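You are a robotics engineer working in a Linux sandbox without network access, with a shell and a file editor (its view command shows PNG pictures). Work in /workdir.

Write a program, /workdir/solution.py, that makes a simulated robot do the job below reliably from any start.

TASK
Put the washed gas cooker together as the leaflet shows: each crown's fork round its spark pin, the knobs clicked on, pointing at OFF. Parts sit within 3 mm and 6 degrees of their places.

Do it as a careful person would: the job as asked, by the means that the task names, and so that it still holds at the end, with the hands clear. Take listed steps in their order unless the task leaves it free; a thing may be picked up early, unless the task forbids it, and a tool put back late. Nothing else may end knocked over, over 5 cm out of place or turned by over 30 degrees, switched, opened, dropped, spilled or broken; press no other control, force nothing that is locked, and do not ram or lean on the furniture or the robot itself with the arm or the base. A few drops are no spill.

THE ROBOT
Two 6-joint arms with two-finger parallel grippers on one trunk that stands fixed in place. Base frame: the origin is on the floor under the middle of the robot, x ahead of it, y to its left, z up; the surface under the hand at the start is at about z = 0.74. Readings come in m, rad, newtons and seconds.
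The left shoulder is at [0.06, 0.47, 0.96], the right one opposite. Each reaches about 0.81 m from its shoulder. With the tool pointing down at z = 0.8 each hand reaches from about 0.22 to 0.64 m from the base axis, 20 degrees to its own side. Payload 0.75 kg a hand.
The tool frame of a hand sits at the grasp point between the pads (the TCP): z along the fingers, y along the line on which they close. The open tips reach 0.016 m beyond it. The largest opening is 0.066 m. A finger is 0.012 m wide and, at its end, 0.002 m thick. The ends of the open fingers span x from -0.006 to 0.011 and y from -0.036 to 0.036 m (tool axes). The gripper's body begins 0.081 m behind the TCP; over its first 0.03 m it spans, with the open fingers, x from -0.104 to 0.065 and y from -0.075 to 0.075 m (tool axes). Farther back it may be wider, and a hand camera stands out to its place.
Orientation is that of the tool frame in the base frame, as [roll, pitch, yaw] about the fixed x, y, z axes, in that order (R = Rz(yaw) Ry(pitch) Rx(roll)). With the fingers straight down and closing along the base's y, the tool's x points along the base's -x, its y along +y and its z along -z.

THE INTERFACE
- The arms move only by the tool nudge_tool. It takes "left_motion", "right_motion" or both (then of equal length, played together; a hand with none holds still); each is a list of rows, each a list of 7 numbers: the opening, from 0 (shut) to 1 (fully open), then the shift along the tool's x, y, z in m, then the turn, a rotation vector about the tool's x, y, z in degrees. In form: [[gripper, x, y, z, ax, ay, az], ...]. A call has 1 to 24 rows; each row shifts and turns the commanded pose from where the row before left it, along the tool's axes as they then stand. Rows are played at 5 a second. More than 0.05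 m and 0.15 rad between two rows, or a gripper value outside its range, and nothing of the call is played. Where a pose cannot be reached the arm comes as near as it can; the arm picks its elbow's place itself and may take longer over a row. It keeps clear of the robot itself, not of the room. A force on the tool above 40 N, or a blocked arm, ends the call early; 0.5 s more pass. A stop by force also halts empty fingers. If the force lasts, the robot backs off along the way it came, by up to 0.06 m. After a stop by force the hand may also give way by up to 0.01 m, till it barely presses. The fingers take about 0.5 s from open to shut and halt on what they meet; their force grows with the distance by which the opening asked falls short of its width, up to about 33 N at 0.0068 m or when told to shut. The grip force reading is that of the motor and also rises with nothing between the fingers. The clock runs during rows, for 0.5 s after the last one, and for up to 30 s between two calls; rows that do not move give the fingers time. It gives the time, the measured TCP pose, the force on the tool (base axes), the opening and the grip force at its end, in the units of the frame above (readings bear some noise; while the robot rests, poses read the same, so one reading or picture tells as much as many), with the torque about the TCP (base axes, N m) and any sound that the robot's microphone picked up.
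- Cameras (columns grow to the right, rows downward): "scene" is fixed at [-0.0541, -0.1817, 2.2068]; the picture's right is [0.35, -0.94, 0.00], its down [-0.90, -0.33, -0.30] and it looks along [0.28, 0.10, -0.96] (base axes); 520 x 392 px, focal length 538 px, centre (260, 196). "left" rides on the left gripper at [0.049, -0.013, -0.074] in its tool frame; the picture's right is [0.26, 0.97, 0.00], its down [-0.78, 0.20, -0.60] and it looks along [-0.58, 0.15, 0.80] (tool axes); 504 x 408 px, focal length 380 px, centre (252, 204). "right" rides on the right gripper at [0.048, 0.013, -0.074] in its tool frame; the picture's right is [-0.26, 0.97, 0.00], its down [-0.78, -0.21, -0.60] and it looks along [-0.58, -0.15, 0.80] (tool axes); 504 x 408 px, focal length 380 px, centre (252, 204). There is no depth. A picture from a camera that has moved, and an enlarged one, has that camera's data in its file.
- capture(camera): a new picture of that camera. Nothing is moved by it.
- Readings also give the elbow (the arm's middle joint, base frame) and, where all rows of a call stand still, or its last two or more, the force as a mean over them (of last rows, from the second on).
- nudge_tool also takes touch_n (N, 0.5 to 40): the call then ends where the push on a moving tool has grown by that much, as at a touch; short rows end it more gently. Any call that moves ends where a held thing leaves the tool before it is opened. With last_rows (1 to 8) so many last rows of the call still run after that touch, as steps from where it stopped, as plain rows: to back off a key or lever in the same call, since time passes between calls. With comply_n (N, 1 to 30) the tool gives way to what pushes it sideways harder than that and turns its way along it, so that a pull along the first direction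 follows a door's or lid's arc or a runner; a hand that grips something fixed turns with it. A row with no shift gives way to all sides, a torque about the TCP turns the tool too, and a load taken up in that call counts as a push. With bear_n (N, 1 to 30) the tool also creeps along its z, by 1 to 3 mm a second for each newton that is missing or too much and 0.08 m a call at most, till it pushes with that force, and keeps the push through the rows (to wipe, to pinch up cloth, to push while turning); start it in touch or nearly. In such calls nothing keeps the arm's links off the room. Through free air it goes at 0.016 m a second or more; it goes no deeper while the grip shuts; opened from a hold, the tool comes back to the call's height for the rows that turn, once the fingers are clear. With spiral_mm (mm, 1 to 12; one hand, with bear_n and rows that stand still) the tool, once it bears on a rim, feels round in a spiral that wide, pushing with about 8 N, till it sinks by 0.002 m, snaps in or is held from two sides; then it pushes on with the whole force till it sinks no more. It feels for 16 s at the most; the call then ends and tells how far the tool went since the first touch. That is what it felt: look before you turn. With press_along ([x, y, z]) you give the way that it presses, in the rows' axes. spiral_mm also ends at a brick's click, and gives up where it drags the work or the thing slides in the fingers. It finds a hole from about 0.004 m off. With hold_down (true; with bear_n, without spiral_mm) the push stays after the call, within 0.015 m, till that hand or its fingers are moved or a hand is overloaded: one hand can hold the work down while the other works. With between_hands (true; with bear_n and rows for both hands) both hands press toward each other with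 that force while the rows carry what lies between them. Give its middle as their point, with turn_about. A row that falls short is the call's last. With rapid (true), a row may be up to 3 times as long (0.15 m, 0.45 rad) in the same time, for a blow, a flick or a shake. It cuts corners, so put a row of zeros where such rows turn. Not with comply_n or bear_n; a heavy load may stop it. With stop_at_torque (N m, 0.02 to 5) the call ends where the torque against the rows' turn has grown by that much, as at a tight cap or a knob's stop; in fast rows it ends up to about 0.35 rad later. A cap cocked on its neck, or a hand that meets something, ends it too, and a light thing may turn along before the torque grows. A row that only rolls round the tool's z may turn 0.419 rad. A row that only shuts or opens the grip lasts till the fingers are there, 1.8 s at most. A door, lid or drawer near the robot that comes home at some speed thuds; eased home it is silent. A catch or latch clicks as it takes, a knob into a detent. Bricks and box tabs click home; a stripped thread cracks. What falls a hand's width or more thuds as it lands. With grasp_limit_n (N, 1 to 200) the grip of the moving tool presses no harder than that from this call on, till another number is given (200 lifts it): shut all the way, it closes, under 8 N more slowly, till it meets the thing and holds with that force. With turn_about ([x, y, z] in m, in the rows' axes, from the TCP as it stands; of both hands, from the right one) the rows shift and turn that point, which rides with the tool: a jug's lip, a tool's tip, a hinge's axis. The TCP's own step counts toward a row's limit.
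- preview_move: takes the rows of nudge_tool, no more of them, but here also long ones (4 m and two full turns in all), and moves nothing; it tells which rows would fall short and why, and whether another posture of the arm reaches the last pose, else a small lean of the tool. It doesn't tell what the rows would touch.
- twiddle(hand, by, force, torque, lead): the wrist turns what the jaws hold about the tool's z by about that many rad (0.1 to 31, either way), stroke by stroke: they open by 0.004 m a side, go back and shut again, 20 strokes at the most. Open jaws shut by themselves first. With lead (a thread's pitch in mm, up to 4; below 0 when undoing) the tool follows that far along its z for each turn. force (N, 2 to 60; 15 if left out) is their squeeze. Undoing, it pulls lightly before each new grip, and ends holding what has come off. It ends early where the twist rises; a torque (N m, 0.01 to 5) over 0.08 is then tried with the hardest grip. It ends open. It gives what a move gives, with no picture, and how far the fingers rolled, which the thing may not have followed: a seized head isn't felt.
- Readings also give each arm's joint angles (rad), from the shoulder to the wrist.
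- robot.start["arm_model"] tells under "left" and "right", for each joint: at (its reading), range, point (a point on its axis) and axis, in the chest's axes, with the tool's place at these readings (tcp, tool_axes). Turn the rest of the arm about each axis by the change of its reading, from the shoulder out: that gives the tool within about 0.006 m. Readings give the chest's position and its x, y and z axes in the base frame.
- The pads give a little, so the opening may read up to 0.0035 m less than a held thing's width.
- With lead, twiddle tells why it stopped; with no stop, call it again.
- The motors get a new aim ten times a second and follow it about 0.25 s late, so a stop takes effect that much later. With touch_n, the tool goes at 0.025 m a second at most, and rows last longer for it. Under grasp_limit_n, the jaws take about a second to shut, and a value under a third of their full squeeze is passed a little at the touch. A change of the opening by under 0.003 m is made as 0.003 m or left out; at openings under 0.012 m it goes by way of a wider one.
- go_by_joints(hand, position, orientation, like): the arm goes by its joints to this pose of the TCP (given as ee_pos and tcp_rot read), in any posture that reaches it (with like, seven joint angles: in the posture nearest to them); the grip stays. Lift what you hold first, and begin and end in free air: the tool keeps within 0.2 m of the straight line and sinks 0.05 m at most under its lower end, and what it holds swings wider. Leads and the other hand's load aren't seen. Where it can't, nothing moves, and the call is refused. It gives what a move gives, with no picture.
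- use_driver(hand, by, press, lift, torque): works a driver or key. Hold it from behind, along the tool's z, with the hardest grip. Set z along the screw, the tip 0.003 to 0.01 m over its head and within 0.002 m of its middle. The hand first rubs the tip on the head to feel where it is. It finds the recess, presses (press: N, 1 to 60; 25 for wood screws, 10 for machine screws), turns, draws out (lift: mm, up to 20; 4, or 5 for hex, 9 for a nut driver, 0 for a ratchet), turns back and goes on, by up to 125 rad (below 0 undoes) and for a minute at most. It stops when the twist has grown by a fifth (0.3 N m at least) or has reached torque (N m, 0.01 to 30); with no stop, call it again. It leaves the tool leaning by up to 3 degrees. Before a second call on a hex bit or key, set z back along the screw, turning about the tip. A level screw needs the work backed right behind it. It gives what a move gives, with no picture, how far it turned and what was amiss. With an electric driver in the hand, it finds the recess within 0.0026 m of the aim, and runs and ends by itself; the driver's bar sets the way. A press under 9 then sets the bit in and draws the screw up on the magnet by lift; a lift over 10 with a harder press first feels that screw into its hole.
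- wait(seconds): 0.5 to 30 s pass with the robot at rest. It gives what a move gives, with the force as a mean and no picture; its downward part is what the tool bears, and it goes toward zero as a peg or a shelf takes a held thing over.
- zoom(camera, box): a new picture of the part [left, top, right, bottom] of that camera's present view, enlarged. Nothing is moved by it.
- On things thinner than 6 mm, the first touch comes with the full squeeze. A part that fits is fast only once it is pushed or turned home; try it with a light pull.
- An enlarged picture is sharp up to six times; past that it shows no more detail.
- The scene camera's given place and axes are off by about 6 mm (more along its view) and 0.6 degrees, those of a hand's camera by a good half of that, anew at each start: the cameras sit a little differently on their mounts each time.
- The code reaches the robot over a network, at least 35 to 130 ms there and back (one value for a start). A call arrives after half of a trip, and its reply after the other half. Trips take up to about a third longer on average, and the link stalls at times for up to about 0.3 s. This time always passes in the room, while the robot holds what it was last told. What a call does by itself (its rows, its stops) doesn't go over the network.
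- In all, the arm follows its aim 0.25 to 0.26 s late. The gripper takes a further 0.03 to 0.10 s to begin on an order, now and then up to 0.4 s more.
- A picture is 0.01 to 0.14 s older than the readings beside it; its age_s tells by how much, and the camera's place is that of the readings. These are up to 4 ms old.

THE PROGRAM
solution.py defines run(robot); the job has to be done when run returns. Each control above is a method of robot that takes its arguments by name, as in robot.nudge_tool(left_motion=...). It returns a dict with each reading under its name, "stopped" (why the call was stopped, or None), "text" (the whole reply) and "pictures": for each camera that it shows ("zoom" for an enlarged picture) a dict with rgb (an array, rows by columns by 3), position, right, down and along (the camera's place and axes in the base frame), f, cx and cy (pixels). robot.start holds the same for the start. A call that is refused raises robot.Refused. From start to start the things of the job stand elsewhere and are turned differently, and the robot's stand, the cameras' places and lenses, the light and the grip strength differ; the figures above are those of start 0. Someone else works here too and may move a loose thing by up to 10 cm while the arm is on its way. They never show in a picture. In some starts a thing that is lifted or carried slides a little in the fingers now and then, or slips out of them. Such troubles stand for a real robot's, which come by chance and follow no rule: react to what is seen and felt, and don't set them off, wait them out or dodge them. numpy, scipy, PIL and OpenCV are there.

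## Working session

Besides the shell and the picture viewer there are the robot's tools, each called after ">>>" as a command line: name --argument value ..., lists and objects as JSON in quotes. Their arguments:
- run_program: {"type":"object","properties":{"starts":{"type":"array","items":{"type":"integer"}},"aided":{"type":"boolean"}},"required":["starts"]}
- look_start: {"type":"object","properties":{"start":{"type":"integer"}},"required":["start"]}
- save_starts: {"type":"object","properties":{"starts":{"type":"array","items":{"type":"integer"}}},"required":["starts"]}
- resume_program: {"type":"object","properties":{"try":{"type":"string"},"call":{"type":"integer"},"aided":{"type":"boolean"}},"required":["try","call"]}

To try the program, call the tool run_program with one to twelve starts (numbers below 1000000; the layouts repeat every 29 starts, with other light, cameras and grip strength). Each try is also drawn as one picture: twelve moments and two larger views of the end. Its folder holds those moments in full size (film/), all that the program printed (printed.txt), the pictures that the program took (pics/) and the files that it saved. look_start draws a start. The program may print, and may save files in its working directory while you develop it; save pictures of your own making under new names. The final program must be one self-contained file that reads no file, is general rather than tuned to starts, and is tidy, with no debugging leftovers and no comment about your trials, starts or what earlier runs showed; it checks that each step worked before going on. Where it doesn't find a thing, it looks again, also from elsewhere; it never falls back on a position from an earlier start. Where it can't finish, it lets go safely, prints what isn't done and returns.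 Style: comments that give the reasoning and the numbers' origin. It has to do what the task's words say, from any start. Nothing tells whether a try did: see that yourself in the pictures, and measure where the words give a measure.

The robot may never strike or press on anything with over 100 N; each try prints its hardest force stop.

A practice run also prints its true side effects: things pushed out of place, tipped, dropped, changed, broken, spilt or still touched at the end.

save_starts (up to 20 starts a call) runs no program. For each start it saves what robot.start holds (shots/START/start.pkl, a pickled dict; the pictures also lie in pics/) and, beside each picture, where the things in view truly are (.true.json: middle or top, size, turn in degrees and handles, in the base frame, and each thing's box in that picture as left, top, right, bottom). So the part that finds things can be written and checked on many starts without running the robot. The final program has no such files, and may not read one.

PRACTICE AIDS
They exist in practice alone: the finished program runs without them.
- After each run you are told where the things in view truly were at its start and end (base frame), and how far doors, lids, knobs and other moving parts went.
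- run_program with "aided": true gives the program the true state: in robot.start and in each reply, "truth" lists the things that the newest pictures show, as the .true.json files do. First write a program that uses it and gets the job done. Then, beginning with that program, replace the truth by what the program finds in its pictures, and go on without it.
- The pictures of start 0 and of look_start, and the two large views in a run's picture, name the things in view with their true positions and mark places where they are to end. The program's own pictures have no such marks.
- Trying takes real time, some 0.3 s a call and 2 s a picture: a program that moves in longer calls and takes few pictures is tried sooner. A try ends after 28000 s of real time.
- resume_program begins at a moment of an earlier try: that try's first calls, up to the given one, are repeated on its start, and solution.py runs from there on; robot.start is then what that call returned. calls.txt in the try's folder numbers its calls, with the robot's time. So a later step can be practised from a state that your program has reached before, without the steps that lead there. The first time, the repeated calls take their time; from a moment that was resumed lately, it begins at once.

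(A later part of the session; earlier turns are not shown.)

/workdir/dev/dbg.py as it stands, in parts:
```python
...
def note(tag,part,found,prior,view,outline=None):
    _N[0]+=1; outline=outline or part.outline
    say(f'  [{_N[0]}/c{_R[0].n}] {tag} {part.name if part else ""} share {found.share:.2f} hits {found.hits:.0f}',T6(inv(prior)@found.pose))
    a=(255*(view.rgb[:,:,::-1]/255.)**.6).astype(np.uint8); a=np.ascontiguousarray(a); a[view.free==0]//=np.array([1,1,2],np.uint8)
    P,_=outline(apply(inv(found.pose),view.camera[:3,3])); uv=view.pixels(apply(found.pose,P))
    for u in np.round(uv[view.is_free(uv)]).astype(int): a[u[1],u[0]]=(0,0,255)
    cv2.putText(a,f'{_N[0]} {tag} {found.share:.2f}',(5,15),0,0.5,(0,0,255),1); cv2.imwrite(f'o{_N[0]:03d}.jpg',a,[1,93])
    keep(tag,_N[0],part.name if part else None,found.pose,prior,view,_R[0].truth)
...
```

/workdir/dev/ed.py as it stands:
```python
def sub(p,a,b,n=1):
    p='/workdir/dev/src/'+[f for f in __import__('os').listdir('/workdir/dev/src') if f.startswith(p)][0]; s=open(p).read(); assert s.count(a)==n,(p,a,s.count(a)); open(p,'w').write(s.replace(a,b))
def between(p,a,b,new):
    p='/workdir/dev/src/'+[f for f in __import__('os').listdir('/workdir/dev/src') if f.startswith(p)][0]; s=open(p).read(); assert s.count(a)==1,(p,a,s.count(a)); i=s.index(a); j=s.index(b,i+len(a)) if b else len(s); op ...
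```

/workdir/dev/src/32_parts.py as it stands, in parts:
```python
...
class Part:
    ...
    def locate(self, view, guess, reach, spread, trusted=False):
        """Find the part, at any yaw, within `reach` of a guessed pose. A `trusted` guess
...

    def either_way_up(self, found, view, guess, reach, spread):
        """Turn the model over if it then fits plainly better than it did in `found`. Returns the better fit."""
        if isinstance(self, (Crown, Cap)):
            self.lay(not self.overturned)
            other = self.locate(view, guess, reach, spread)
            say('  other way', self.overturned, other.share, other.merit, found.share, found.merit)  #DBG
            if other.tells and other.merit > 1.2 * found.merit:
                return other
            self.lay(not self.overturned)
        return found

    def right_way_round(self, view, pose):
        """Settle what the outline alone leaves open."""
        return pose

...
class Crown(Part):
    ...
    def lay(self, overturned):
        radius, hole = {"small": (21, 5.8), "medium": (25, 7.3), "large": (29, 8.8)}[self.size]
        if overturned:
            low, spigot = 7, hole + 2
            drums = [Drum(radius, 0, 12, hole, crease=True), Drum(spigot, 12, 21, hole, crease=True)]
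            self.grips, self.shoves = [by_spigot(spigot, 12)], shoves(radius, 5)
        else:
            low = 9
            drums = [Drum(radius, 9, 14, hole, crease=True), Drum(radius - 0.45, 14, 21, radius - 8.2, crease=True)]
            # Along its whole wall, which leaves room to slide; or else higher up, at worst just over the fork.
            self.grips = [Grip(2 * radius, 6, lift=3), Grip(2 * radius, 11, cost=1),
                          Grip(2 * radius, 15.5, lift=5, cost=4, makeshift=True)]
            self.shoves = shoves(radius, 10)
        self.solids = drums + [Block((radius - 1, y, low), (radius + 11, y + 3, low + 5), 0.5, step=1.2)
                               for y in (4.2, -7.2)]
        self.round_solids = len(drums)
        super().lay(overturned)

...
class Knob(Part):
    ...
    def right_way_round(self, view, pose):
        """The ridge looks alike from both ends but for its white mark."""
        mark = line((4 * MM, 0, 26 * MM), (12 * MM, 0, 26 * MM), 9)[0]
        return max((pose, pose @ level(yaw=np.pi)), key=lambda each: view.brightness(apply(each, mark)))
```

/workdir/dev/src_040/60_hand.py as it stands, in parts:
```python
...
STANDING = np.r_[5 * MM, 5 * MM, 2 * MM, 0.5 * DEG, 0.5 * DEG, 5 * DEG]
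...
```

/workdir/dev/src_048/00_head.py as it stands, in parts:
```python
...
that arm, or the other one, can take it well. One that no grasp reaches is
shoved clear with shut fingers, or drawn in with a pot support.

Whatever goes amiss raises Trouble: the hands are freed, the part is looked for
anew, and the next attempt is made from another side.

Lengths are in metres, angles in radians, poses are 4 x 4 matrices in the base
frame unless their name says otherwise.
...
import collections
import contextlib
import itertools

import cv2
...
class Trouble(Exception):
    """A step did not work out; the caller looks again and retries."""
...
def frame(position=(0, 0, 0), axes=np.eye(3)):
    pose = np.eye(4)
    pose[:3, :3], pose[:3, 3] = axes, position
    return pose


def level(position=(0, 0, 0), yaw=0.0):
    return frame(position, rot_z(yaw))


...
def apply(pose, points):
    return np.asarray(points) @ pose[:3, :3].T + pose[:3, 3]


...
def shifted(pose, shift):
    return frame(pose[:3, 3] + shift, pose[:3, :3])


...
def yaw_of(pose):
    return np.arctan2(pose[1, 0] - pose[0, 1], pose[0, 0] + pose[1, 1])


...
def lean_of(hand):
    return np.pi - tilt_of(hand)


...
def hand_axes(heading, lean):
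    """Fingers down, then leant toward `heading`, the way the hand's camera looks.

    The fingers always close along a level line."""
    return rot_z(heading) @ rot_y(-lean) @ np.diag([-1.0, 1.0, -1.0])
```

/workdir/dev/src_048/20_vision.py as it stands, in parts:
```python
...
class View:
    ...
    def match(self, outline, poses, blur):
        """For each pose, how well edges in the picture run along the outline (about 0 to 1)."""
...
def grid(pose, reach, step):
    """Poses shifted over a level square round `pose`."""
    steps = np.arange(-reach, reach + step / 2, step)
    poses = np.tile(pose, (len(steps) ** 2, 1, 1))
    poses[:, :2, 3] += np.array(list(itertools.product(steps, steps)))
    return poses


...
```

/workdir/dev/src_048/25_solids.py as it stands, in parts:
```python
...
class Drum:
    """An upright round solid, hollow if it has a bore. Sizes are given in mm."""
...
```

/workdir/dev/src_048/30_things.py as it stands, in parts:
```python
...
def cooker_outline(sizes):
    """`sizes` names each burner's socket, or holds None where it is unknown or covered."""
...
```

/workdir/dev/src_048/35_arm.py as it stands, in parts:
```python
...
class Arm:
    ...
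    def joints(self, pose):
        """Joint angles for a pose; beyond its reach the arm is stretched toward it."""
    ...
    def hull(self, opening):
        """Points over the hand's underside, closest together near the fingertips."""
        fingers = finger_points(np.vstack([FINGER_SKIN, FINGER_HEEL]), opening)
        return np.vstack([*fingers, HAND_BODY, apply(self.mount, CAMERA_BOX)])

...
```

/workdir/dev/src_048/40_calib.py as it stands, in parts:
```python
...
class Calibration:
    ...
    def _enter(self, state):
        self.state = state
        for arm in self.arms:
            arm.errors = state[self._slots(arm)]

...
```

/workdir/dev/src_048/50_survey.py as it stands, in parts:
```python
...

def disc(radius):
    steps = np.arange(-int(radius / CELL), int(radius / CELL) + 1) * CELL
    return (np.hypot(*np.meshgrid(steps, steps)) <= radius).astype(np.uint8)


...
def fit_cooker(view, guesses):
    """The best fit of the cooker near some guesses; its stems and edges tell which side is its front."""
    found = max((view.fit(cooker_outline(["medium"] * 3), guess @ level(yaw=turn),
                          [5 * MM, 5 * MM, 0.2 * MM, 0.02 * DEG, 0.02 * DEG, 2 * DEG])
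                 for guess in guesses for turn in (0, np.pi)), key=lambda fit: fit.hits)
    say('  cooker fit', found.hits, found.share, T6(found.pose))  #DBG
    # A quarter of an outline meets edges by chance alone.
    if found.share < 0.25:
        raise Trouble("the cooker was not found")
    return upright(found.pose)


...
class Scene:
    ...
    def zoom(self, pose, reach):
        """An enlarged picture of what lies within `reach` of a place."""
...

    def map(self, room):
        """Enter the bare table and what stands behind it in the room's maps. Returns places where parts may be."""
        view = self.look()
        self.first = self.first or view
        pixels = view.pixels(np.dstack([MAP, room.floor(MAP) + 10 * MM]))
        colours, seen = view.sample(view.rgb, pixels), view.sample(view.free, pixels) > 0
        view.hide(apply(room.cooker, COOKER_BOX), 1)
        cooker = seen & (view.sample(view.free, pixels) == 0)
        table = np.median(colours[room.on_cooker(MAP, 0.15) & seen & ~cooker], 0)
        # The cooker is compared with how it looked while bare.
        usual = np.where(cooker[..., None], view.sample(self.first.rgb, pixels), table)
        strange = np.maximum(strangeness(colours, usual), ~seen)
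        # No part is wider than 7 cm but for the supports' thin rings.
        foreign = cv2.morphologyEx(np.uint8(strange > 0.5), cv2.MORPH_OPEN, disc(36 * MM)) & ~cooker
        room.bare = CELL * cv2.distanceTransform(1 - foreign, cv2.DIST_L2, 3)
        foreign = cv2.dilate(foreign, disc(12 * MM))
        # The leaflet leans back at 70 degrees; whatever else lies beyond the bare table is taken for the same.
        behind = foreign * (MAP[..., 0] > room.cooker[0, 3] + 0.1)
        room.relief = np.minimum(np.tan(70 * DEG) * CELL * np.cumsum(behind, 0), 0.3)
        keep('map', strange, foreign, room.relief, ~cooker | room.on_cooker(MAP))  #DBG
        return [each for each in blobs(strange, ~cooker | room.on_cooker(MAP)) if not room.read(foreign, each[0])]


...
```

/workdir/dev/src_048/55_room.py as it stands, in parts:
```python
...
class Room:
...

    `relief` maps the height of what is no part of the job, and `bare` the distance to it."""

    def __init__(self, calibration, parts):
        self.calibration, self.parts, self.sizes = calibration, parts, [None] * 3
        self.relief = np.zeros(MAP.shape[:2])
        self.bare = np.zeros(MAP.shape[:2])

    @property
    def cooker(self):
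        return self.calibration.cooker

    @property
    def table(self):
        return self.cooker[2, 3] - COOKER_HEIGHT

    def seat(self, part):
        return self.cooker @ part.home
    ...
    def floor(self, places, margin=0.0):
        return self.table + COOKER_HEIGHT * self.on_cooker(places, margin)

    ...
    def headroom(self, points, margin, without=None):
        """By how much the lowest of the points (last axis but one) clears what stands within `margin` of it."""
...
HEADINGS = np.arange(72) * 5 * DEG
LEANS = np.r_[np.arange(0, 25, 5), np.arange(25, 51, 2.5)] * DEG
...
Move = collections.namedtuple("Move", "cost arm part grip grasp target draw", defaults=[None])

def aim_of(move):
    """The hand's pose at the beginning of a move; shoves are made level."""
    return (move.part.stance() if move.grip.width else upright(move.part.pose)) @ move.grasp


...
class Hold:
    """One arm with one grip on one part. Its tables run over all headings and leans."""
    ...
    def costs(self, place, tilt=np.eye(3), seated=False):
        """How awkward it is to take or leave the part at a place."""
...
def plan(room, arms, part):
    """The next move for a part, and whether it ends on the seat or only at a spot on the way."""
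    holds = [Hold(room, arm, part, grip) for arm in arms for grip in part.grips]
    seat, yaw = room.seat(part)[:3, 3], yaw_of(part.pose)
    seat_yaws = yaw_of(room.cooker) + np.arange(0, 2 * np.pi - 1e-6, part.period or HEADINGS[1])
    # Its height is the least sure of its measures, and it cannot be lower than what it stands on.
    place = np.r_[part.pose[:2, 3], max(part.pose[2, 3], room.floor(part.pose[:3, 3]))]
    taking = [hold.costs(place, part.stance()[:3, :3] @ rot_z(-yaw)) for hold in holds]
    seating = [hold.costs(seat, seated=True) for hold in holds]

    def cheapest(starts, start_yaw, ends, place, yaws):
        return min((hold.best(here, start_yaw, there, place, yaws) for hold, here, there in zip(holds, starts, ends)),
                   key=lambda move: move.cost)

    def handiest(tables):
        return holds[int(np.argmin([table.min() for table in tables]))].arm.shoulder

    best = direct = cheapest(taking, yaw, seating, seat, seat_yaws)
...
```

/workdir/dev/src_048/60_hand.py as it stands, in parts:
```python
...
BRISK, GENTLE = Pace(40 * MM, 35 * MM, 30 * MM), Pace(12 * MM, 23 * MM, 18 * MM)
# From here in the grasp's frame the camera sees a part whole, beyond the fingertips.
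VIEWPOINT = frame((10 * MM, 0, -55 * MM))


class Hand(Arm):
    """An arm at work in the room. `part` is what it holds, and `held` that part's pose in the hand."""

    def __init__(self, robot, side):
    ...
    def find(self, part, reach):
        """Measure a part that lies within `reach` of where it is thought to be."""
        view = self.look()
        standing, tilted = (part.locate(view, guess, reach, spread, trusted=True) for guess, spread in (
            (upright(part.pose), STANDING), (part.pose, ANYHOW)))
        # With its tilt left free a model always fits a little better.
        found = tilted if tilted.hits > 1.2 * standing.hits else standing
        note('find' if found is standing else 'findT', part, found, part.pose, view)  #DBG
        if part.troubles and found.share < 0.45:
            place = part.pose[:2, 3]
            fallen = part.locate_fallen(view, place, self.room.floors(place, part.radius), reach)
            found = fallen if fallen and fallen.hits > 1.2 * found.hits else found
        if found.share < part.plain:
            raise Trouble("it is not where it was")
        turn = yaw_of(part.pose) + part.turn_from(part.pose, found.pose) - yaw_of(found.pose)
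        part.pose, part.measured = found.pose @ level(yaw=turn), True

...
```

View /workdir/dev/a.png

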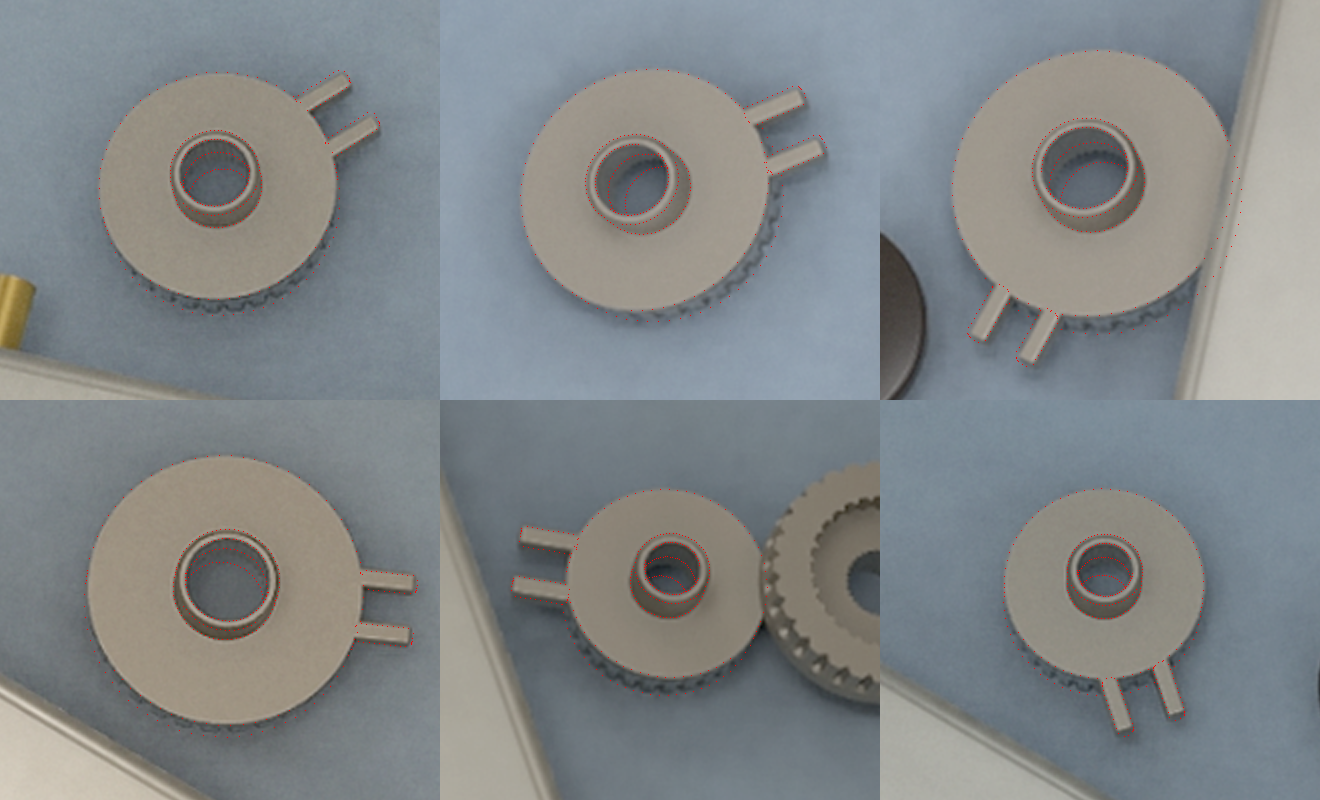

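```bash
cd /workdir/dev; python - <<'EOF'
from ed import *
sub('00','import contextlib\n','import contextlib\nimport copy\n')
sub('00','''shoved clear with shut fingers, or drawn in with a pot support.

Whatever goes amiss raises Trouble: the hands are freed, the part is looked for
anew, and the next attempt is made from another side.
''','''shoved clear with shut fingers, or drawn in with a pot support.

Whatever goes amiss raises Trouble: the hands are freed, the cooker and the part
are looked for anew, and the next attempt is made from another side. A crown or
cap that has fallen on its top is turned right by passing it from hand to hand.
''')
sub('32','drums = [Drum(radius, 0, 12, hole, crease=True),','drums = [Drum(radius, 0, 12, crease=True),')
between('32','    def either_way_up(','    def right_way_round(self, view, pose):\n        """Settle','''    def turned_over(self):
        """A model of it that lies the other way up."""
        model = copy.copy(self)
        model.lay(not self.overturned)
        return model

    def either_way_up(self, found, view, guess, reach, spread):
        """After trouble, see whether it fits better than in `found` when laid the other way up.
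        If so, it stays that way. Returns the better fit."""
        if self.troubles and isinstance(self, (Crown, Cap)):
            other = self.turned_over().locate(view, guess, reach, spread)
            say('  other way', not self.overturned, other.share, other.merit, found.share, found.merit)  #DBG
            # The black spigot on a black cap shows faintly, so a near tie speaks for it.
            if other.tells and other.share > 0.45 and other.merit > found.merit * (1.25 if self.overturned else 0.8):
                self.lay(not self.overturned)
                return other
        return found

''')
# scene: a moved cooker
sub('50','''    def map(self, room):''','''    def moved_cooker(self, room):
        """The cooker's pose if it has plainly been moved, by up to the 10 cm that loose things may be; else None."""
        view, outline = self.zoom(room.cooker, COOKER_SIDE + 60 * MM), cooker_outline([None] * 3)
        guesses = np.concatenate([grid(room.cooker @ level(yaw=turn * DEG), 100 * MM, 4 * MM) for turn in (-4, 0, 4)])
        stayed = view.fit(outline, room.cooker, COOKER_STANDING / 20)
        moved = view.fit(outline, guesses[view.match(outline, guesses, 3.0).argmax()], COOKER_STANDING,
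                         reaches=(8, 6, 5, 4, 3, 3, 2, 2))
        # The hands' cameras make up for 3 mm by themselves.
        far = np.abs(apply(moved.pose, COOKER_BOX) - apply(room.cooker, COOKER_BOX)).max()
        note('moved', None, moved, room.cooker, view, outline); say('  stayed', stayed.hits, far / MM)  #DBG
        if far < 3 * MM or moved.share < 0.25 or moved.hits < 1.3 * stayed.hits:
            return None
        # The first picture no longer shows how it looks in its place.
        self.first = None
        return level((*moved.pose[:2, 3], room.cooker[2, 3]), yaw_of(moved.pose))

    def map(self, room):''')
sub('50','''    found = max((view.fit(cooker_outline(["medium"] * 3), guess @ level(yaw=turn),
                          [5 * MM, 5 * MM, 0.2 * MM, 0.02 * DEG, 0.02 * DEG, 2 * DEG])
''','''    found = max((view.fit(cooker_outline(["medium"] * 3), guess @ level(yaw=turn), COOKER_STANDING)
''')
sub('50','''

def disc(radius):''','''# How far the cooker may be from a guess: it slides and turns, but stays flat on the table.
COOKER_STANDING = np.array([5 * MM, 5 * MM, 0.2 * MM, 0.02 * DEG, 0.02 * DEG, 2 * DEG])


def disc(radius):''')
sub('40','''    @property
    def cooker(self):''','''    def move_cooker(self, cooker):
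        self._enter(np.r_[cooker[:3, 3], yaw_of(cooker), self.state[4:]])

    @property
    def cooker(self):''')
# planning
sub('55','''    seating = [hold.costs(seat, seated=True) for hold in holds]
''','''    # One that is overturned goes to the other hand, which any grasp allows.
    seating = [np.zeros(hold.own.shape) if part.overturned else hold.costs(seat, seated=True) for hold in holds]
''')
open('src/55_room.py','a').write('''def plan_handover(room, giver, taker, model, held):
    """The pose in which the giver holds a part out, and the move by which the taker takes it from
    the other side. `model` is that part the right way up, and `held` its pose in the giver's hand."""
    hold, options = Hold(room, taker, model, model.grips[0]), []
    # While both hands close the same way, the giver's fingers lie between the taker's.
    crossed = np.arccos(np.clip(abs((held @ hold.grasps)[..., 1, 1]), 0, 1))
    own = (hold.own + (crossed / (30 * DEG)) ** 2 + (LEANS / (30 * DEG)) ** 2)[::3, :6]
    for heading, lean in itertools.product(HEADINGS[::3], np.arange(-90, 91, 15) * DEG):
        axes = hand_axes(heading, lean)
        offer = frame(MEETING - axes @ held[:3, 3], axes)
        strain = giver.strain(offer)
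        for h, l in np.argwhere(own + strain < 6):
            pose = offer @ held @ hold.grasps[3 * h, l]
            # The hands share the half turn evenly.
            leans = (lean ** 2 + lean_of(pose) ** 2) / (60 * DEG) ** 2
            cost = own[h, l] + strain + leans + taker.strain(pose) + taker.strain(pose @ VIEWPOINT)
            options.append((cost, offer, pose, hold.grasps[3 * h, l]))
    cost, offer, pose, grasp = min(options, key=lambda option: option[0])
    if not np.isfinite(cost):
        raise Trouble("the other hand cannot take it")
    # As low as can be, in case it slips out.
    points = np.vstack([apply(offer, giver.hull(FULL_OPENING)), apply(pose, taker.hull(FULL_OPENING))])
    say('  handover', cost, giver.joints(offer) / DEG, taker.joints(pose) / DEG, lean_of(offer) / DEG, lean_of(pose) / DEG, lean_of(grasp) / DEG, room.headroom(points, 30 * MM, giver.part))  #DBG
    offer = shifted(offer, UP * (50 * MM - room.headroom(points, 30 * MM, giver.part)))
    return offer, Move(cost, taker, model, hold.grip, grasp, None)


''')
sub('60','''# From here in the grasp's frame the camera sees a part whole, beyond the fingertips.
VIEWPOINT = frame((10 * MM, 0, -55 * MM))
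''','')
sub('55','''

def aim_of(move):''','''# From here in the grasp's frame the camera sees a part whole, beyond the fingertips.
VIEWPOINT = frame((10 * MM, 0, -55 * MM))
# Where the hands meet: between the shoulders, and well in from the table's edge.
MEETING = np.array([0.46, 0.0, TABLE_GUESS + 0.18])


def aim_of(move):''')
# hand
sub('60','''        if found.share < part.plain:
            raise Trouble("it is not where it was")''','''        lying = level((*part.pose[:2, 3], max(part.pose[2, 3], self.room.floor(part.pose[:3, 3]))))
        found = part.either_way_up(found, view, lying, reach, STANDING)
        if found.share < part.plain:
            raise Trouble("it is not where it was")''')
EOF
tail -c 300 src/55_room.py | cat -A | tail -4; sed -n '/def shove(self/,/def rise/p' src/60_hand.py; sed -n '/def let_go/,/def lower/p' src/60_hand.py; sed -n '/def identify/,/def visit/p;/def advance/,/def confirm/p' src/70_job.py
```

```text
    offer = shifted(offer, UP * (50 * MM - room.headroom(points, 30 * MM, giver.part)))$
    return offer, Move(cost, taker, model, hold.grip, grasp, None)$
$
$
    def shove(self, part, move):
        """Shove a part along with shut fingers. The soft waist trails, so the way is made up bit by bit."""
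        self.set_grip(0)
        self.reach(aim_of(move))
        end = apply(move.target @ move.grasp, TIP)
        for _ in range(6):
            lack = end - apply(self.pose, TIP)
            say('    shove', lack / MM, self.force)  #DBG
            if norm(lack) > 3 * MM:
                self.turn_joints(self.level_turns(TIP, unit(lack) * min(norm(lack), 12 * MM)))
        part.pose = move.target
        self.rise()
        self.let_go()

    def rake(self, part, move):
        """Put the held ring round a part, draw it along just over the table, and put the ring away."""
        stroke, shift = move.draw
        self.lower(move.target, 2 * MM)
        self.follow([shifted(self.pose, stroke * share) for share in np.linspace(0, 1, 13)[1:]])
        say('  raked', T6(inv(shifted(move.target, stroke)) @ self.pose @ self.held), self.force)  #DBG
        part.pose, part.measured = shifted(part.pose, shift), False
        self.rise()
        self.empty()

    def take(self, part, move):
        """Close on a part and lift it a little."""
        self.reach(aim_of(move))
        # Closing centres it and sets it square to the pads; shift and swing along them remain.
        off = to_twist(frame(-TIP) @ inv(self.pose) @ part.pose @ move.grasp @ frame(TIP)) * (1, 0, 1, 0, 1, 0)
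        # Tips that bear on something (friction reads up to 9 N) would scrape over it.
        if self.force[2] > 9:
            self.settle()
        self.set_grip(0)
        say('  width', round(self.width / MM, 1), move.grip.width / MM)  #DBG
        # The pads give by up to 3.5 mm.
        if not move.grip.width - 3.7 * MM < self.width < move.grip.width + 3 * MM:
            raise Trouble("the fingers did not close on it")
        self.part, self.held = part, frame(TIP) @ from_twist(off) @ frame(-TIP) @ inv(move.grasp)
        self.rise()
        self.look_at_load()

    def rise(self):
    def let_go(self):
        """Open, and draw back to where the part can be seen."""
        if self.part:
            self.part.pose, self.part = self.pose @ self.held, None
        grasp = self.pose
        self.settle()
        self.set_grip(self.opening)
        say('  opened', (self.pose - grasp)[:3, 3] / MM)  #DBG
        self.rise()
        self.go_to_view(grasp)

    def lower(self, target, end):
    def identify(self, view, guess, missing, spread):
        """If one of the missing parts shows near a guessed pose, enter it there."""
        free = view.free.copy()
        if not self.room.on_cooker(guess[:3, 3]):
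            view.hide(apply(self.room.cooker, COOKER_BOX))
        kinds = {part.name: part for part in missing}.values()
        fits = {part: part.locate(view, guess, 12 * MM, spread) for part in kinds}
        say('  blob', guess[:2, 3] / MM, [(p.name[0] + p.name[-3:], round(f.share, 2), round(f.merit)) for p, f in fits.items()])  #DBG
        part = max(fits, key=lambda part: fits[part].merit)
        if fits[part].tells:
            part.pose = fits[part].pose
            note('seen', part, fits[part], guess, view)  #DBG
        view.free, view.fields = free, {}

    def visit(self, place, distance, turn=0.0):
    def advance(self, part):
        """Take a part one move nearer to its seat."""
        if part.pose is None:
            self.search(part)
        self.assign(part)
        move, final = plan(self.room, self.hands, part)
        hand, thing, grip = move.arm, move.part, move.grip
        say(part.name, hand.side, 'final' if final else 'relay', f'cost {move.cost:.1f} lean {np.arccos(-move.grasp[2, 2]) / DEG:.0f} grip {[*thing.grips, *thing.shoves].index(move.grip)} t={hand.reply["time"]:.0f}', 'RAKE' * (thing is not part))  #DBG
        self.park(but=hand)
        hand.opening = grip.opening or FULL_OPENING
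        hand.grip = hand.opening / FULL_OPENING
        aimed, measured = aim_of(move), thing.measured

        def strays(move, far, turn):
            change = to_twist(inv(aimed) @ aim_of(move))
            return norm(change[:3]) > far or norm(change[3:]) > turn

        hand.go_to_view(aimed)
        hand.find(thing, 20 * MM)
        # A plan made on a rough sighting is made anew; if it turns out much otherwise, so is the view.
        if not measured or strays(move, 10 * MM, 8 * DEG):
            move, final = plan(self.room, self.hands, part)
            say('  anew', move.arm.side, final, f'cost {move.cost:.1f} lean {np.arccos(-move.grasp[2, 2]) / DEG:.0f}', T6(inv(aimed) @ aim_of(move)))  #DBG
            if move.arm is not hand or move.grip is not grip or strays(move, 12 * MM, 16 * DEG):
                return
        if grip in part.shoves:
            hand.shove(part, move)
            hand.find(part, 20 * MM)
            return
        hand.take(thing, move)
        if thing is not part:
            hand.rake(part, move)
        elif not final:
            hand.set_down(move.target)
            hand.find(part, 12 * MM)
        else:
            hand.seat(move)
            if not part.seated:
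                self.confirm(part)

    def confirm(self, part):
```

```bash
cd /workdir/dev && wc -l src/*.py && cat src/60_hand.py
```

```text
   130 src/00_head.py
   190 src/20_vision.py
    83 src/25_solids.py
    83 src/30_things.py
   266 src/32_parts.py
   280 src/35_arm.py
    95 src/40_calib.py
   166 src/50_survey.py
   278 src/55_room.py
   337 src/60_hand.py
   292 src/70_job.py
  2200 total
# ---------------------------------------------------------------- taking and putting

# At 40 mm a row the hand trails and cuts corners by up to 2 cm; at 12 mm, by half as much.
# A load goes slowly and low, so that it would neither fall far nor tumble if it slipped out.
Pace = collections.namedtuple("Pace", "step clearance berth")
BRISK, GENTLE = Pace(40 * MM, 35 * MM, 30 * MM), Pace(12 * MM, 23 * MM, 18 * MM)


class Hand(Arm):
    """An arm at work in the room. `part` is what it holds, and `held` that part's pose in the hand."""

    def __init__(self, robot, side):
        super().__init__(robot, side)
        self.room, self.part, self.held, self.parked = None, None, None, False
        self.opening, self.cooker = FULL_OPENING, None

    def travel(self, goal):
        """Take the hand to a pose: straight up, over what stands between, and straight down."""
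        if self.parked:
            self.settle()
        pace = GENTLE if self.part else BRISK
        points, poses = self.hull(self.width), self.path(goal, 0.8 * pace.step)
        if self.part:
            points = np.vstack([points, apply(self.held, self.part.corners)])
            poses = paced(self.detour(poses), pace.step)
        heights = np.array(poses)[:, 2, 3]
        needed = heights + pace.clearance - self.room.headroom(
            np.array([apply(pose, points) for pose in poses]), pace.berth, self.part)
        least = np.minimum(heights, heights[[0, -1]].min()) if self.part else heights
        # The arm trails by more than a row, so it rises two rows early and sinks two rows late.
        over = [shifted(pose, UP * (max(least[k], *needed[max(0, k - 2):k + 3]) - heights[k]))
                for k, pose in enumerate(poses)]
        self.parked = False
        self.follow(paced(poses[:1] + over[:1] * 2 + over + over[-1:] * 2 + [goal], pace.step)[1:])

    def detour(self, poses):
        """Bend a path so that the load passes over flat ground, rather than over other things."""
        def bent(width, peak):
            shifts = np.outer(np.interp(np.linspace(0, 1, len(poses)), (0, peak, 1), (0, width, 0)), aside)
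            return [shifted(pose, shift) for pose, shift in zip(poses, shifts)]

        def risk(path):
            track = (np.array(path) @ self.held)[:, :3, 3]
            track[:, 2] = self.room.floor(track)
            below = -self.room.headroom(track[:, None], self.part.radius + 10 * MM, self.part)
            # Flat ground counts like a thing of 5 mm, and ground where it could not stand like one of 25 mm.
            risks = below + np.where(self.room.is_free(track, self.part, 2 * MM), 5 * MM, 25 * MM)
            return np.hypot(*np.diff(track[:, :2], axis=0).T) @ risks[1:]

        aside = np.cross(UP, unit((poses[-1] - poses[0])[:3, 3]))
        paths = [bent(width, peak) for width in np.arange(-8, 9) * 20 * MM for peak in (0.25, 0.5, 0.75)]
        strain = max(2.0, *map(self.strain, poses))
        for path in sorted(paths, key=risk):
            if max(map(self.strain, path)) <= strain < np.inf:
                say('  detour', round(max(norm((a - b)[:3, 3]) for a, b in zip(path, poses)) / MM), round(risk(poses) * 1e3, 1), round(risk(path) * 1e3, 1))  #DBG
                return path
        say('  detour none', strain)  #DBG
        return poses

    def park(self):
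        if not self.parked:
            self.travel(self.actual(self.forward(PARKED)))
            self.parked = True

    def overlook(self, aim, distance, turn=0.0, lean=0.0):
        """A pose from which the camera shows a place, leaning as much more as the arm needs; or None."""
        heading = np.arctan2(*(aim - self.shoulder)[1::-1]) + self.sign * turn
        for more in np.arange(0, 45, 5) * DEG:
            axes = hand_axes(heading, lean + more)
            # The camera looks across the fingers, so what it shows lies off their line.
            pose = frame(aim - axes @ (-0.3 * distance, 0, distance - 30 * MM), axes)
            is_clear = self.room.headroom(apply(pose, self.hull(FULL_OPENING)), BRISK.berth) > 30 * MM
            if is_clear and np.isfinite(self.strain(pose)):
                return pose
        return None

    def find_cooker(self):
        """Look for the cooker from so high that the middle of the table is in one picture."""
        self.travel(self.overlook(np.array([0.4, -self.sign * 0.1, self.room.table]), 0.45))
        keep('scout', self.look())  #DBG
        return cooker_in(self.look())

    def go_to_view(self, grasp):
        """Drawing back along the fingers, as far as the room demands, keeps the part in the picture."""
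        for back in np.arange(0, 121, 5) * MM:
            pose = grasp @ VIEWPOINT @ frame((0, 0, -back))
            if self.room.headroom(apply(pose, self.hull(self.opening)), 12 * MM) > 20 * MM:
                break
        self.travel(pose)

    def find(self, part, reach):
        """Measure a part that lies within `reach` of where it is thought to be."""
        view = self.look()
        standing, tilted = (part.locate(view, guess, reach, spread, trusted=True) for guess, spread in (
            (upright(part.pose), STANDING), (part.pose, ANYHOW)))
        # With its tilt left free a model always fits a little better.
        found = tilted if tilted.hits > 1.2 * standing.hits else standing
        note('find' if found is standing else 'findT', part, found, part.pose, view)  #DBG
        if part.troubles and found.share < 0.45:
            place = part.pose[:2, 3]
            fallen = part.locate_fallen(view, place, self.room.floors(place, part.radius), reach)
            found = fallen if fallen and fallen.hits > 1.2 * found.hits else found
        lying = level((*part.pose[:2, 3], max(part.pose[2, 3], self.room.floor(part.pose[:3, 3]))))
        found = part.either_way_up(found, view, lying, reach, STANDING)
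        if found.share < part.plain:
            raise Trouble("it is not where it was")
        turn = yaw_of(part.pose) + part.turn_from(part.pose, found.pose) - yaw_of(found.pose)
        part.pose, part.measured = found.pose @ level(yaw=turn), True

    def reach(self, grasp):
        """Come down to a part that has just been measured."""
        for height in (35 * MM, 20 * MM):
            self.steer(shifted(grasp, UP * height))
        short = self.descend(TIP, apply(grasp, TIP), 0.0, 1.5 * MM)
        say('  at grasp', T6(inv(grasp) @ self.pose), 'tip', (apply(self.pose, TIP) - apply(grasp, TIP)) / MM, self.force)  #DBG
        # Any higher, the pads would get too little of a cap's rim.
        if short > 4 * MM:
            raise Trouble("the hand came down on something")

    def shove(self, part, move):
        """Shove a part along with shut fingers. The soft waist trails, so the way is made up bit by bit."""
        self.set_grip(0)
        self.reach(aim_of(move))
        end = apply(move.target @ move.grasp, TIP)
        for _ in range(6):
            lack = end - apply(self.pose, TIP)
            say('    shove', lack / MM, self.force)  #DBG
            if norm(lack) > 3 * MM:
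                self.turn_joints(self.level_turns(TIP, unit(lack) * min(norm(lack), 12 * MM)))
        part.pose = move.target
        self.rise()
        self.let_go()

    def rake(self, part, move):
        """Put the held ring round a part, draw it along just over the table, and put the ring away."""
        stroke, shift = move.draw
        self.lower(move.target, 2 * MM)
        self.follow([shifted(self.pose, stroke * share) for share in np.linspace(0, 1, 13)[1:]])
        say('  raked', T6(inv(shifted(move.target, stroke)) @ self.pose @ self.held), self.force)  #DBG
        part.pose, part.measured = shifted(part.pose, shift), False
        self.rise()
        self.empty()

    def take(self, part, move):
        """Close on a part and lift it a little."""
        self.reach(aim_of(move))
        # Closing centres it and sets it square to the pads; shift and swing along them remain.
        off = to_twist(frame(-TIP) @ inv(self.pose) @ part.pose @ move.grasp @ frame(TIP)) * (1, 0, 1, 0, 1, 0)
        # Tips that bear on something (friction reads up to 9 N) would scrape over it.
        if self.force[2] > 9:
            self.settle()
        self.set_grip(0)
        say('  width', round(self.width / MM, 1), move.grip.width / MM)  #DBG
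        # The pads give by up to 3.5 mm.
        if not move.grip.width - 3.7 * MM < self.width < move.grip.width + 3 * MM:
            raise Trouble("the fingers did not close on it")
        self.part, self.held = part, frame(TIP) @ from_twist(off) @ frame(-TIP) @ inv(move.grasp)
        self.rise()
        self.look_at_load()

    def rise(self):
        """Go straight up by enough to clear a socket or a stem."""
        self.follow([shifted(self.pose, UP * height) for height in np.arange(3, 34, 10) * MM])

    def look_at_load(self):
        """Measure the part in the fingers. Returns the view, with that part masked out."""
        part, view = self.part, self.look()
        camera, view.camera = view.camera, self.mount
        # It may have slid or swung between the pads.
        guesses = [frame(TIP + (x, 0, z), rot_y(swing)) @ frame(-TIP) @ self.held
                   for swing in np.arange(-24, 25, 4) * DEG
                   for x in np.arange(-8, 8.1) * MM for z in np.arange(-10, 10.1, 2) * MM]
        play = np.r_[2 * MM, part.askew * 40 * MM, 2 * MM, part.askew, 3 * DEG, part.askew]
        stayed, *slid = (view.fit(part.outline, start, spread_at(frame(-TIP) @ start, play)) for start in (
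            self.held, *(guesses[k] for k in np.argsort(-view.match(part.outline, guesses, 2.0))[:3])))
        # Some pose always fits a little better by chance, so the farther it is, the better it has to fit.
        found = max(stayed, *slid, key=lambda fit: fit.hits / (1 + (fit is not stayed) * (
            0.1 + 0.6 * norm(to_twist(inv(self.held) @ fit.pose)[3:]))))
        note('held', part, found, self.held, view)  #DBG
        # In the fingers' shadow, less of it shows.
        if found.share < 0.7 * part.plain:
            raise Trouble("it is not seen in the fingers")
        self.held = found.pose
        for hull in part.hulls:
            view.hide(apply(self.held, hull))
        view.camera = camera
        return view

    def sight_cooker(self, view, without):
        """If the cooker shows in a view, note its pose as this arm has to reckon it just now."""
        self.room.hide_parts(view, [without])
        found = self.room.calibration.update(self, view, cooker_outline(self.room.sizes))
        cooker = self.actual(view.reading) @ self.mount @ inv(view.camera) @ self.room.cooker
        note('cooker', None, Fit(self.room.cooker, 0, found.hits, found.share, 1), cooker, view, cooker_outline(self.room.sizes))  #DBG
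        if found.good:
            self.cooker = cooker

    def bring(self, target, height):
        """Hold the part level, `height` over a pose."""
        self.steer(shifted(target, UP * height) @ inv(self.held), self.held[:3, 3])

    def let_go(self):
        """Open, and draw back to where the part can be seen."""
        if self.part:
            self.part.pose, self.part = self.pose @ self.held, None
        grasp = self.pose
        self.settle()
        self.set_grip(self.opening)
        say('  opened', (self.pose - grasp)[:3, 3] / MM)  #DBG
        self.rise()
        self.go_to_view(grasp)

    def lower(self, target, end):
        """Take the part to a pose, and down until it is `end` over it or touches."""
        self.travel(shifted(target, UP * 40 * MM) @ inv(self.held))
        self.bring(target, 20 * MM)
        if self.descend(self.held[:3, 3], target[:3, 3], end, 4 * MM) > 10 * MM:
            raise Trouble("it cannot be set down here")

    def set_down(self, target):
        """Aim 3 mm too low, as heights are no surer than that, and let go."""
        self.lower(target, -3 * MM)
        self.let_go()

    def empty(self):
        """After trouble: put down what is still in the fingers, and get clear."""
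        def cost(target):
            pose = target @ inv(self.held)
            return self.strain(pose) + 5 * (self.room.headroom(apply(pose, hull), 8 * MM, self.part) < 0)

        hull = self.hull(self.opening)
        spots = self.room.spots(self.part, [self.shoulder], self.pose[:3, 3]) if self.part else []
        while spots and self.part and self.width > 2 * MM:
            target = min((level(spots[0], yaw) for yaw in HEADINGS), key=cost)
            spots = spots[1:]
            if np.isfinite(cost(target)):
                with contextlib.suppress(Trouble):
                    return self.set_down(target)
        if not self.parked:
            self.let_go()

    def seat(self, move):
        """Put the part on its seat, guided by the cooker as it shows round the part, and check it."""
        part, self.cooker = self.part, self.room.cooker
        home = part.home @ level(yaw=yaw_of(move.target) - yaw_of(self.cooker))
        self.travel(shifted(move.target, UP * (part.sink + 35 * MM)) @ inv(self.held) @ frame((-part.peek, 0, 0)))
        for _ in range(2):
            self.sight_cooker(self.look_at_load(), part)
            if self.stretch(self.cooker @ home @ inv(self.held)) > STRETCH:
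                raise Trouble("it has swung in the fingers too far to reach its seat")
            for height in (22 * MM, 14 * MM):
                self.bring(self.cooker @ home, part.sink + height)
            self.descend(self.held[:3, 3], apply(self.cooker @ home, UP * part.sink), 9 * MM, 2 * MM)
            self.sight_cooker(self.look_at_load(), part)
            say('  hover', T6(inv(self.cooker @ home) @ self.pose @ self.held))  #DBG
            if norm(to_twist(inv(self.cooker @ home) @ self.pose @ self.held)[3:]) > 3 * DEG:
                self.bring(self.cooker @ home, part.sink + 12 * MM)
            self.heard = ""
            if self.insert(self.cooker @ home):
                break
            self.rise()
        else:
            raise Trouble("it does not go into its seat")
        if isinstance(part, Knob):
            part.clicked = self.click()
        say('  end', T6(inv(self.cooker @ home) @ self.pose @ self.held))  #DBG
        self.let_go()
        part.seatings += 1
        self.check(part)

    def insert(self, target):
        """Let the part down to its target. Returns whether it has found the way in."""
        def off():
            return (self.pose @ self.held - target)[:3, 3]

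        # Places and heights are good to 2 or 3 mm.
        part, mouth = self.part, apply(target, UP * self.part.sink)
        self.descend(self.held[:3, 3], mouth, 2 * MM, 0.7 * MM)
        say('  mouth', T6(inv(target) @ self.pose @ self.held))  #DBG
        if norm(off()[:2]) > 6 * MM:
            return False
        if isinstance(part, Support):
            # It finds its own way down the dish's slope.
            self.descend(self.held[:3, 3], mouth, -part.sink, 2 * MM)
            return True
        # The others have under 1 mm of play. They feel for it in growing circles, with the command
        # kept up to 7 mm below them. That presses with 9 N at most; at 20 N they would no longer slide.
        lead = min(7 * MM, 9.0 * self.slopes(self.held[:3, 3])[2, 1] ** 2 / STIFFNESS[1])
        commanded = self.pose[2, 3]
        for turn in range(9):
            down = max(0, commanded - self.pose[2, 3] + lead)
            self.stir(self.held[:3, 3], (3 + turn) * MM, down)
            commanded -= down
            say('    stir', T6(inv(target) @ self.pose @ self.held), self.force)  #DBG
            if turn in (3, 6) and off()[2] > 0.6 * part.sink:
                # It may have slid in the fingers, and be in already.
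                self.look_at_load()
            if off()[2] < 0.6 * part.sink:
                break
        else:
            return False
        # It is in; let it down the rest of the way, until it bears.
        for _ in range(4):
            if off()[2] > 2 * MM and self.force[2] < 9:
                self.move([shifted(self.command, -UP * min(off()[2], 4 * MM))])
                say('    sink', T6(inv(target) @ self.pose @ self.held), self.force)  #DBG
        # Letting go does no harm within twice the measuring error; the check then tells the rest.
        return max(norm(off()[:2]), off()[2]) < 5.6 * MM

    def click(self):
        """Press ever harder until a snap is heard. Such a fit takes up to 25 N, and friction adds to the reading."""
        self.settle()
        for _ in range(14):
            if "snap" not in self.heard and norm(self.force) < 34:
                self.push(self.held[:3, 3], 4.0)
                say('  press', self.force, (self.pose @ self.held)[:3, 3] / MM, self.heard)  #DBG
        self.settle()
        return "snap" in self.heard

    def check(self, part):
        """Measure a part against the cooker, and note whether it sits on its seat."""
        view, seat = self.look(), self.room.seat(part)
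        seat = seat @ level(yaw=yaw_of(part.pose) - yaw_of(seat) - part.turn_from(seat, part.pose))
        found = max(view.fit(part.outline, seat, ANYHOW), part.locate(view, part.pose, 4 * MM, ANYHOW),
                    key=lambda fit: fit.hits)
        note('check', part, found, part.pose, view)  #DBG
        part.seated = False
        if found.share > part.plain:
            part.pose, in_view = found.pose, inv(view.camera) @ found.pose
            self.sight_cooker(view, None)
            # Blur narrows it, so that it may seem up to 3 % too far; but it cannot lie below its seat.
            ray = view.camera[:3, :3] @ in_view[:3, 3]
            sunk = np.clip((seat - view.camera @ in_view)[2, 3] / -ray[2], 0, 0.03)
            part.pose = shifted(view.camera @ in_view, -sunk * ray)
            part.seated = part.sits_on(self.room.seat(part))
```

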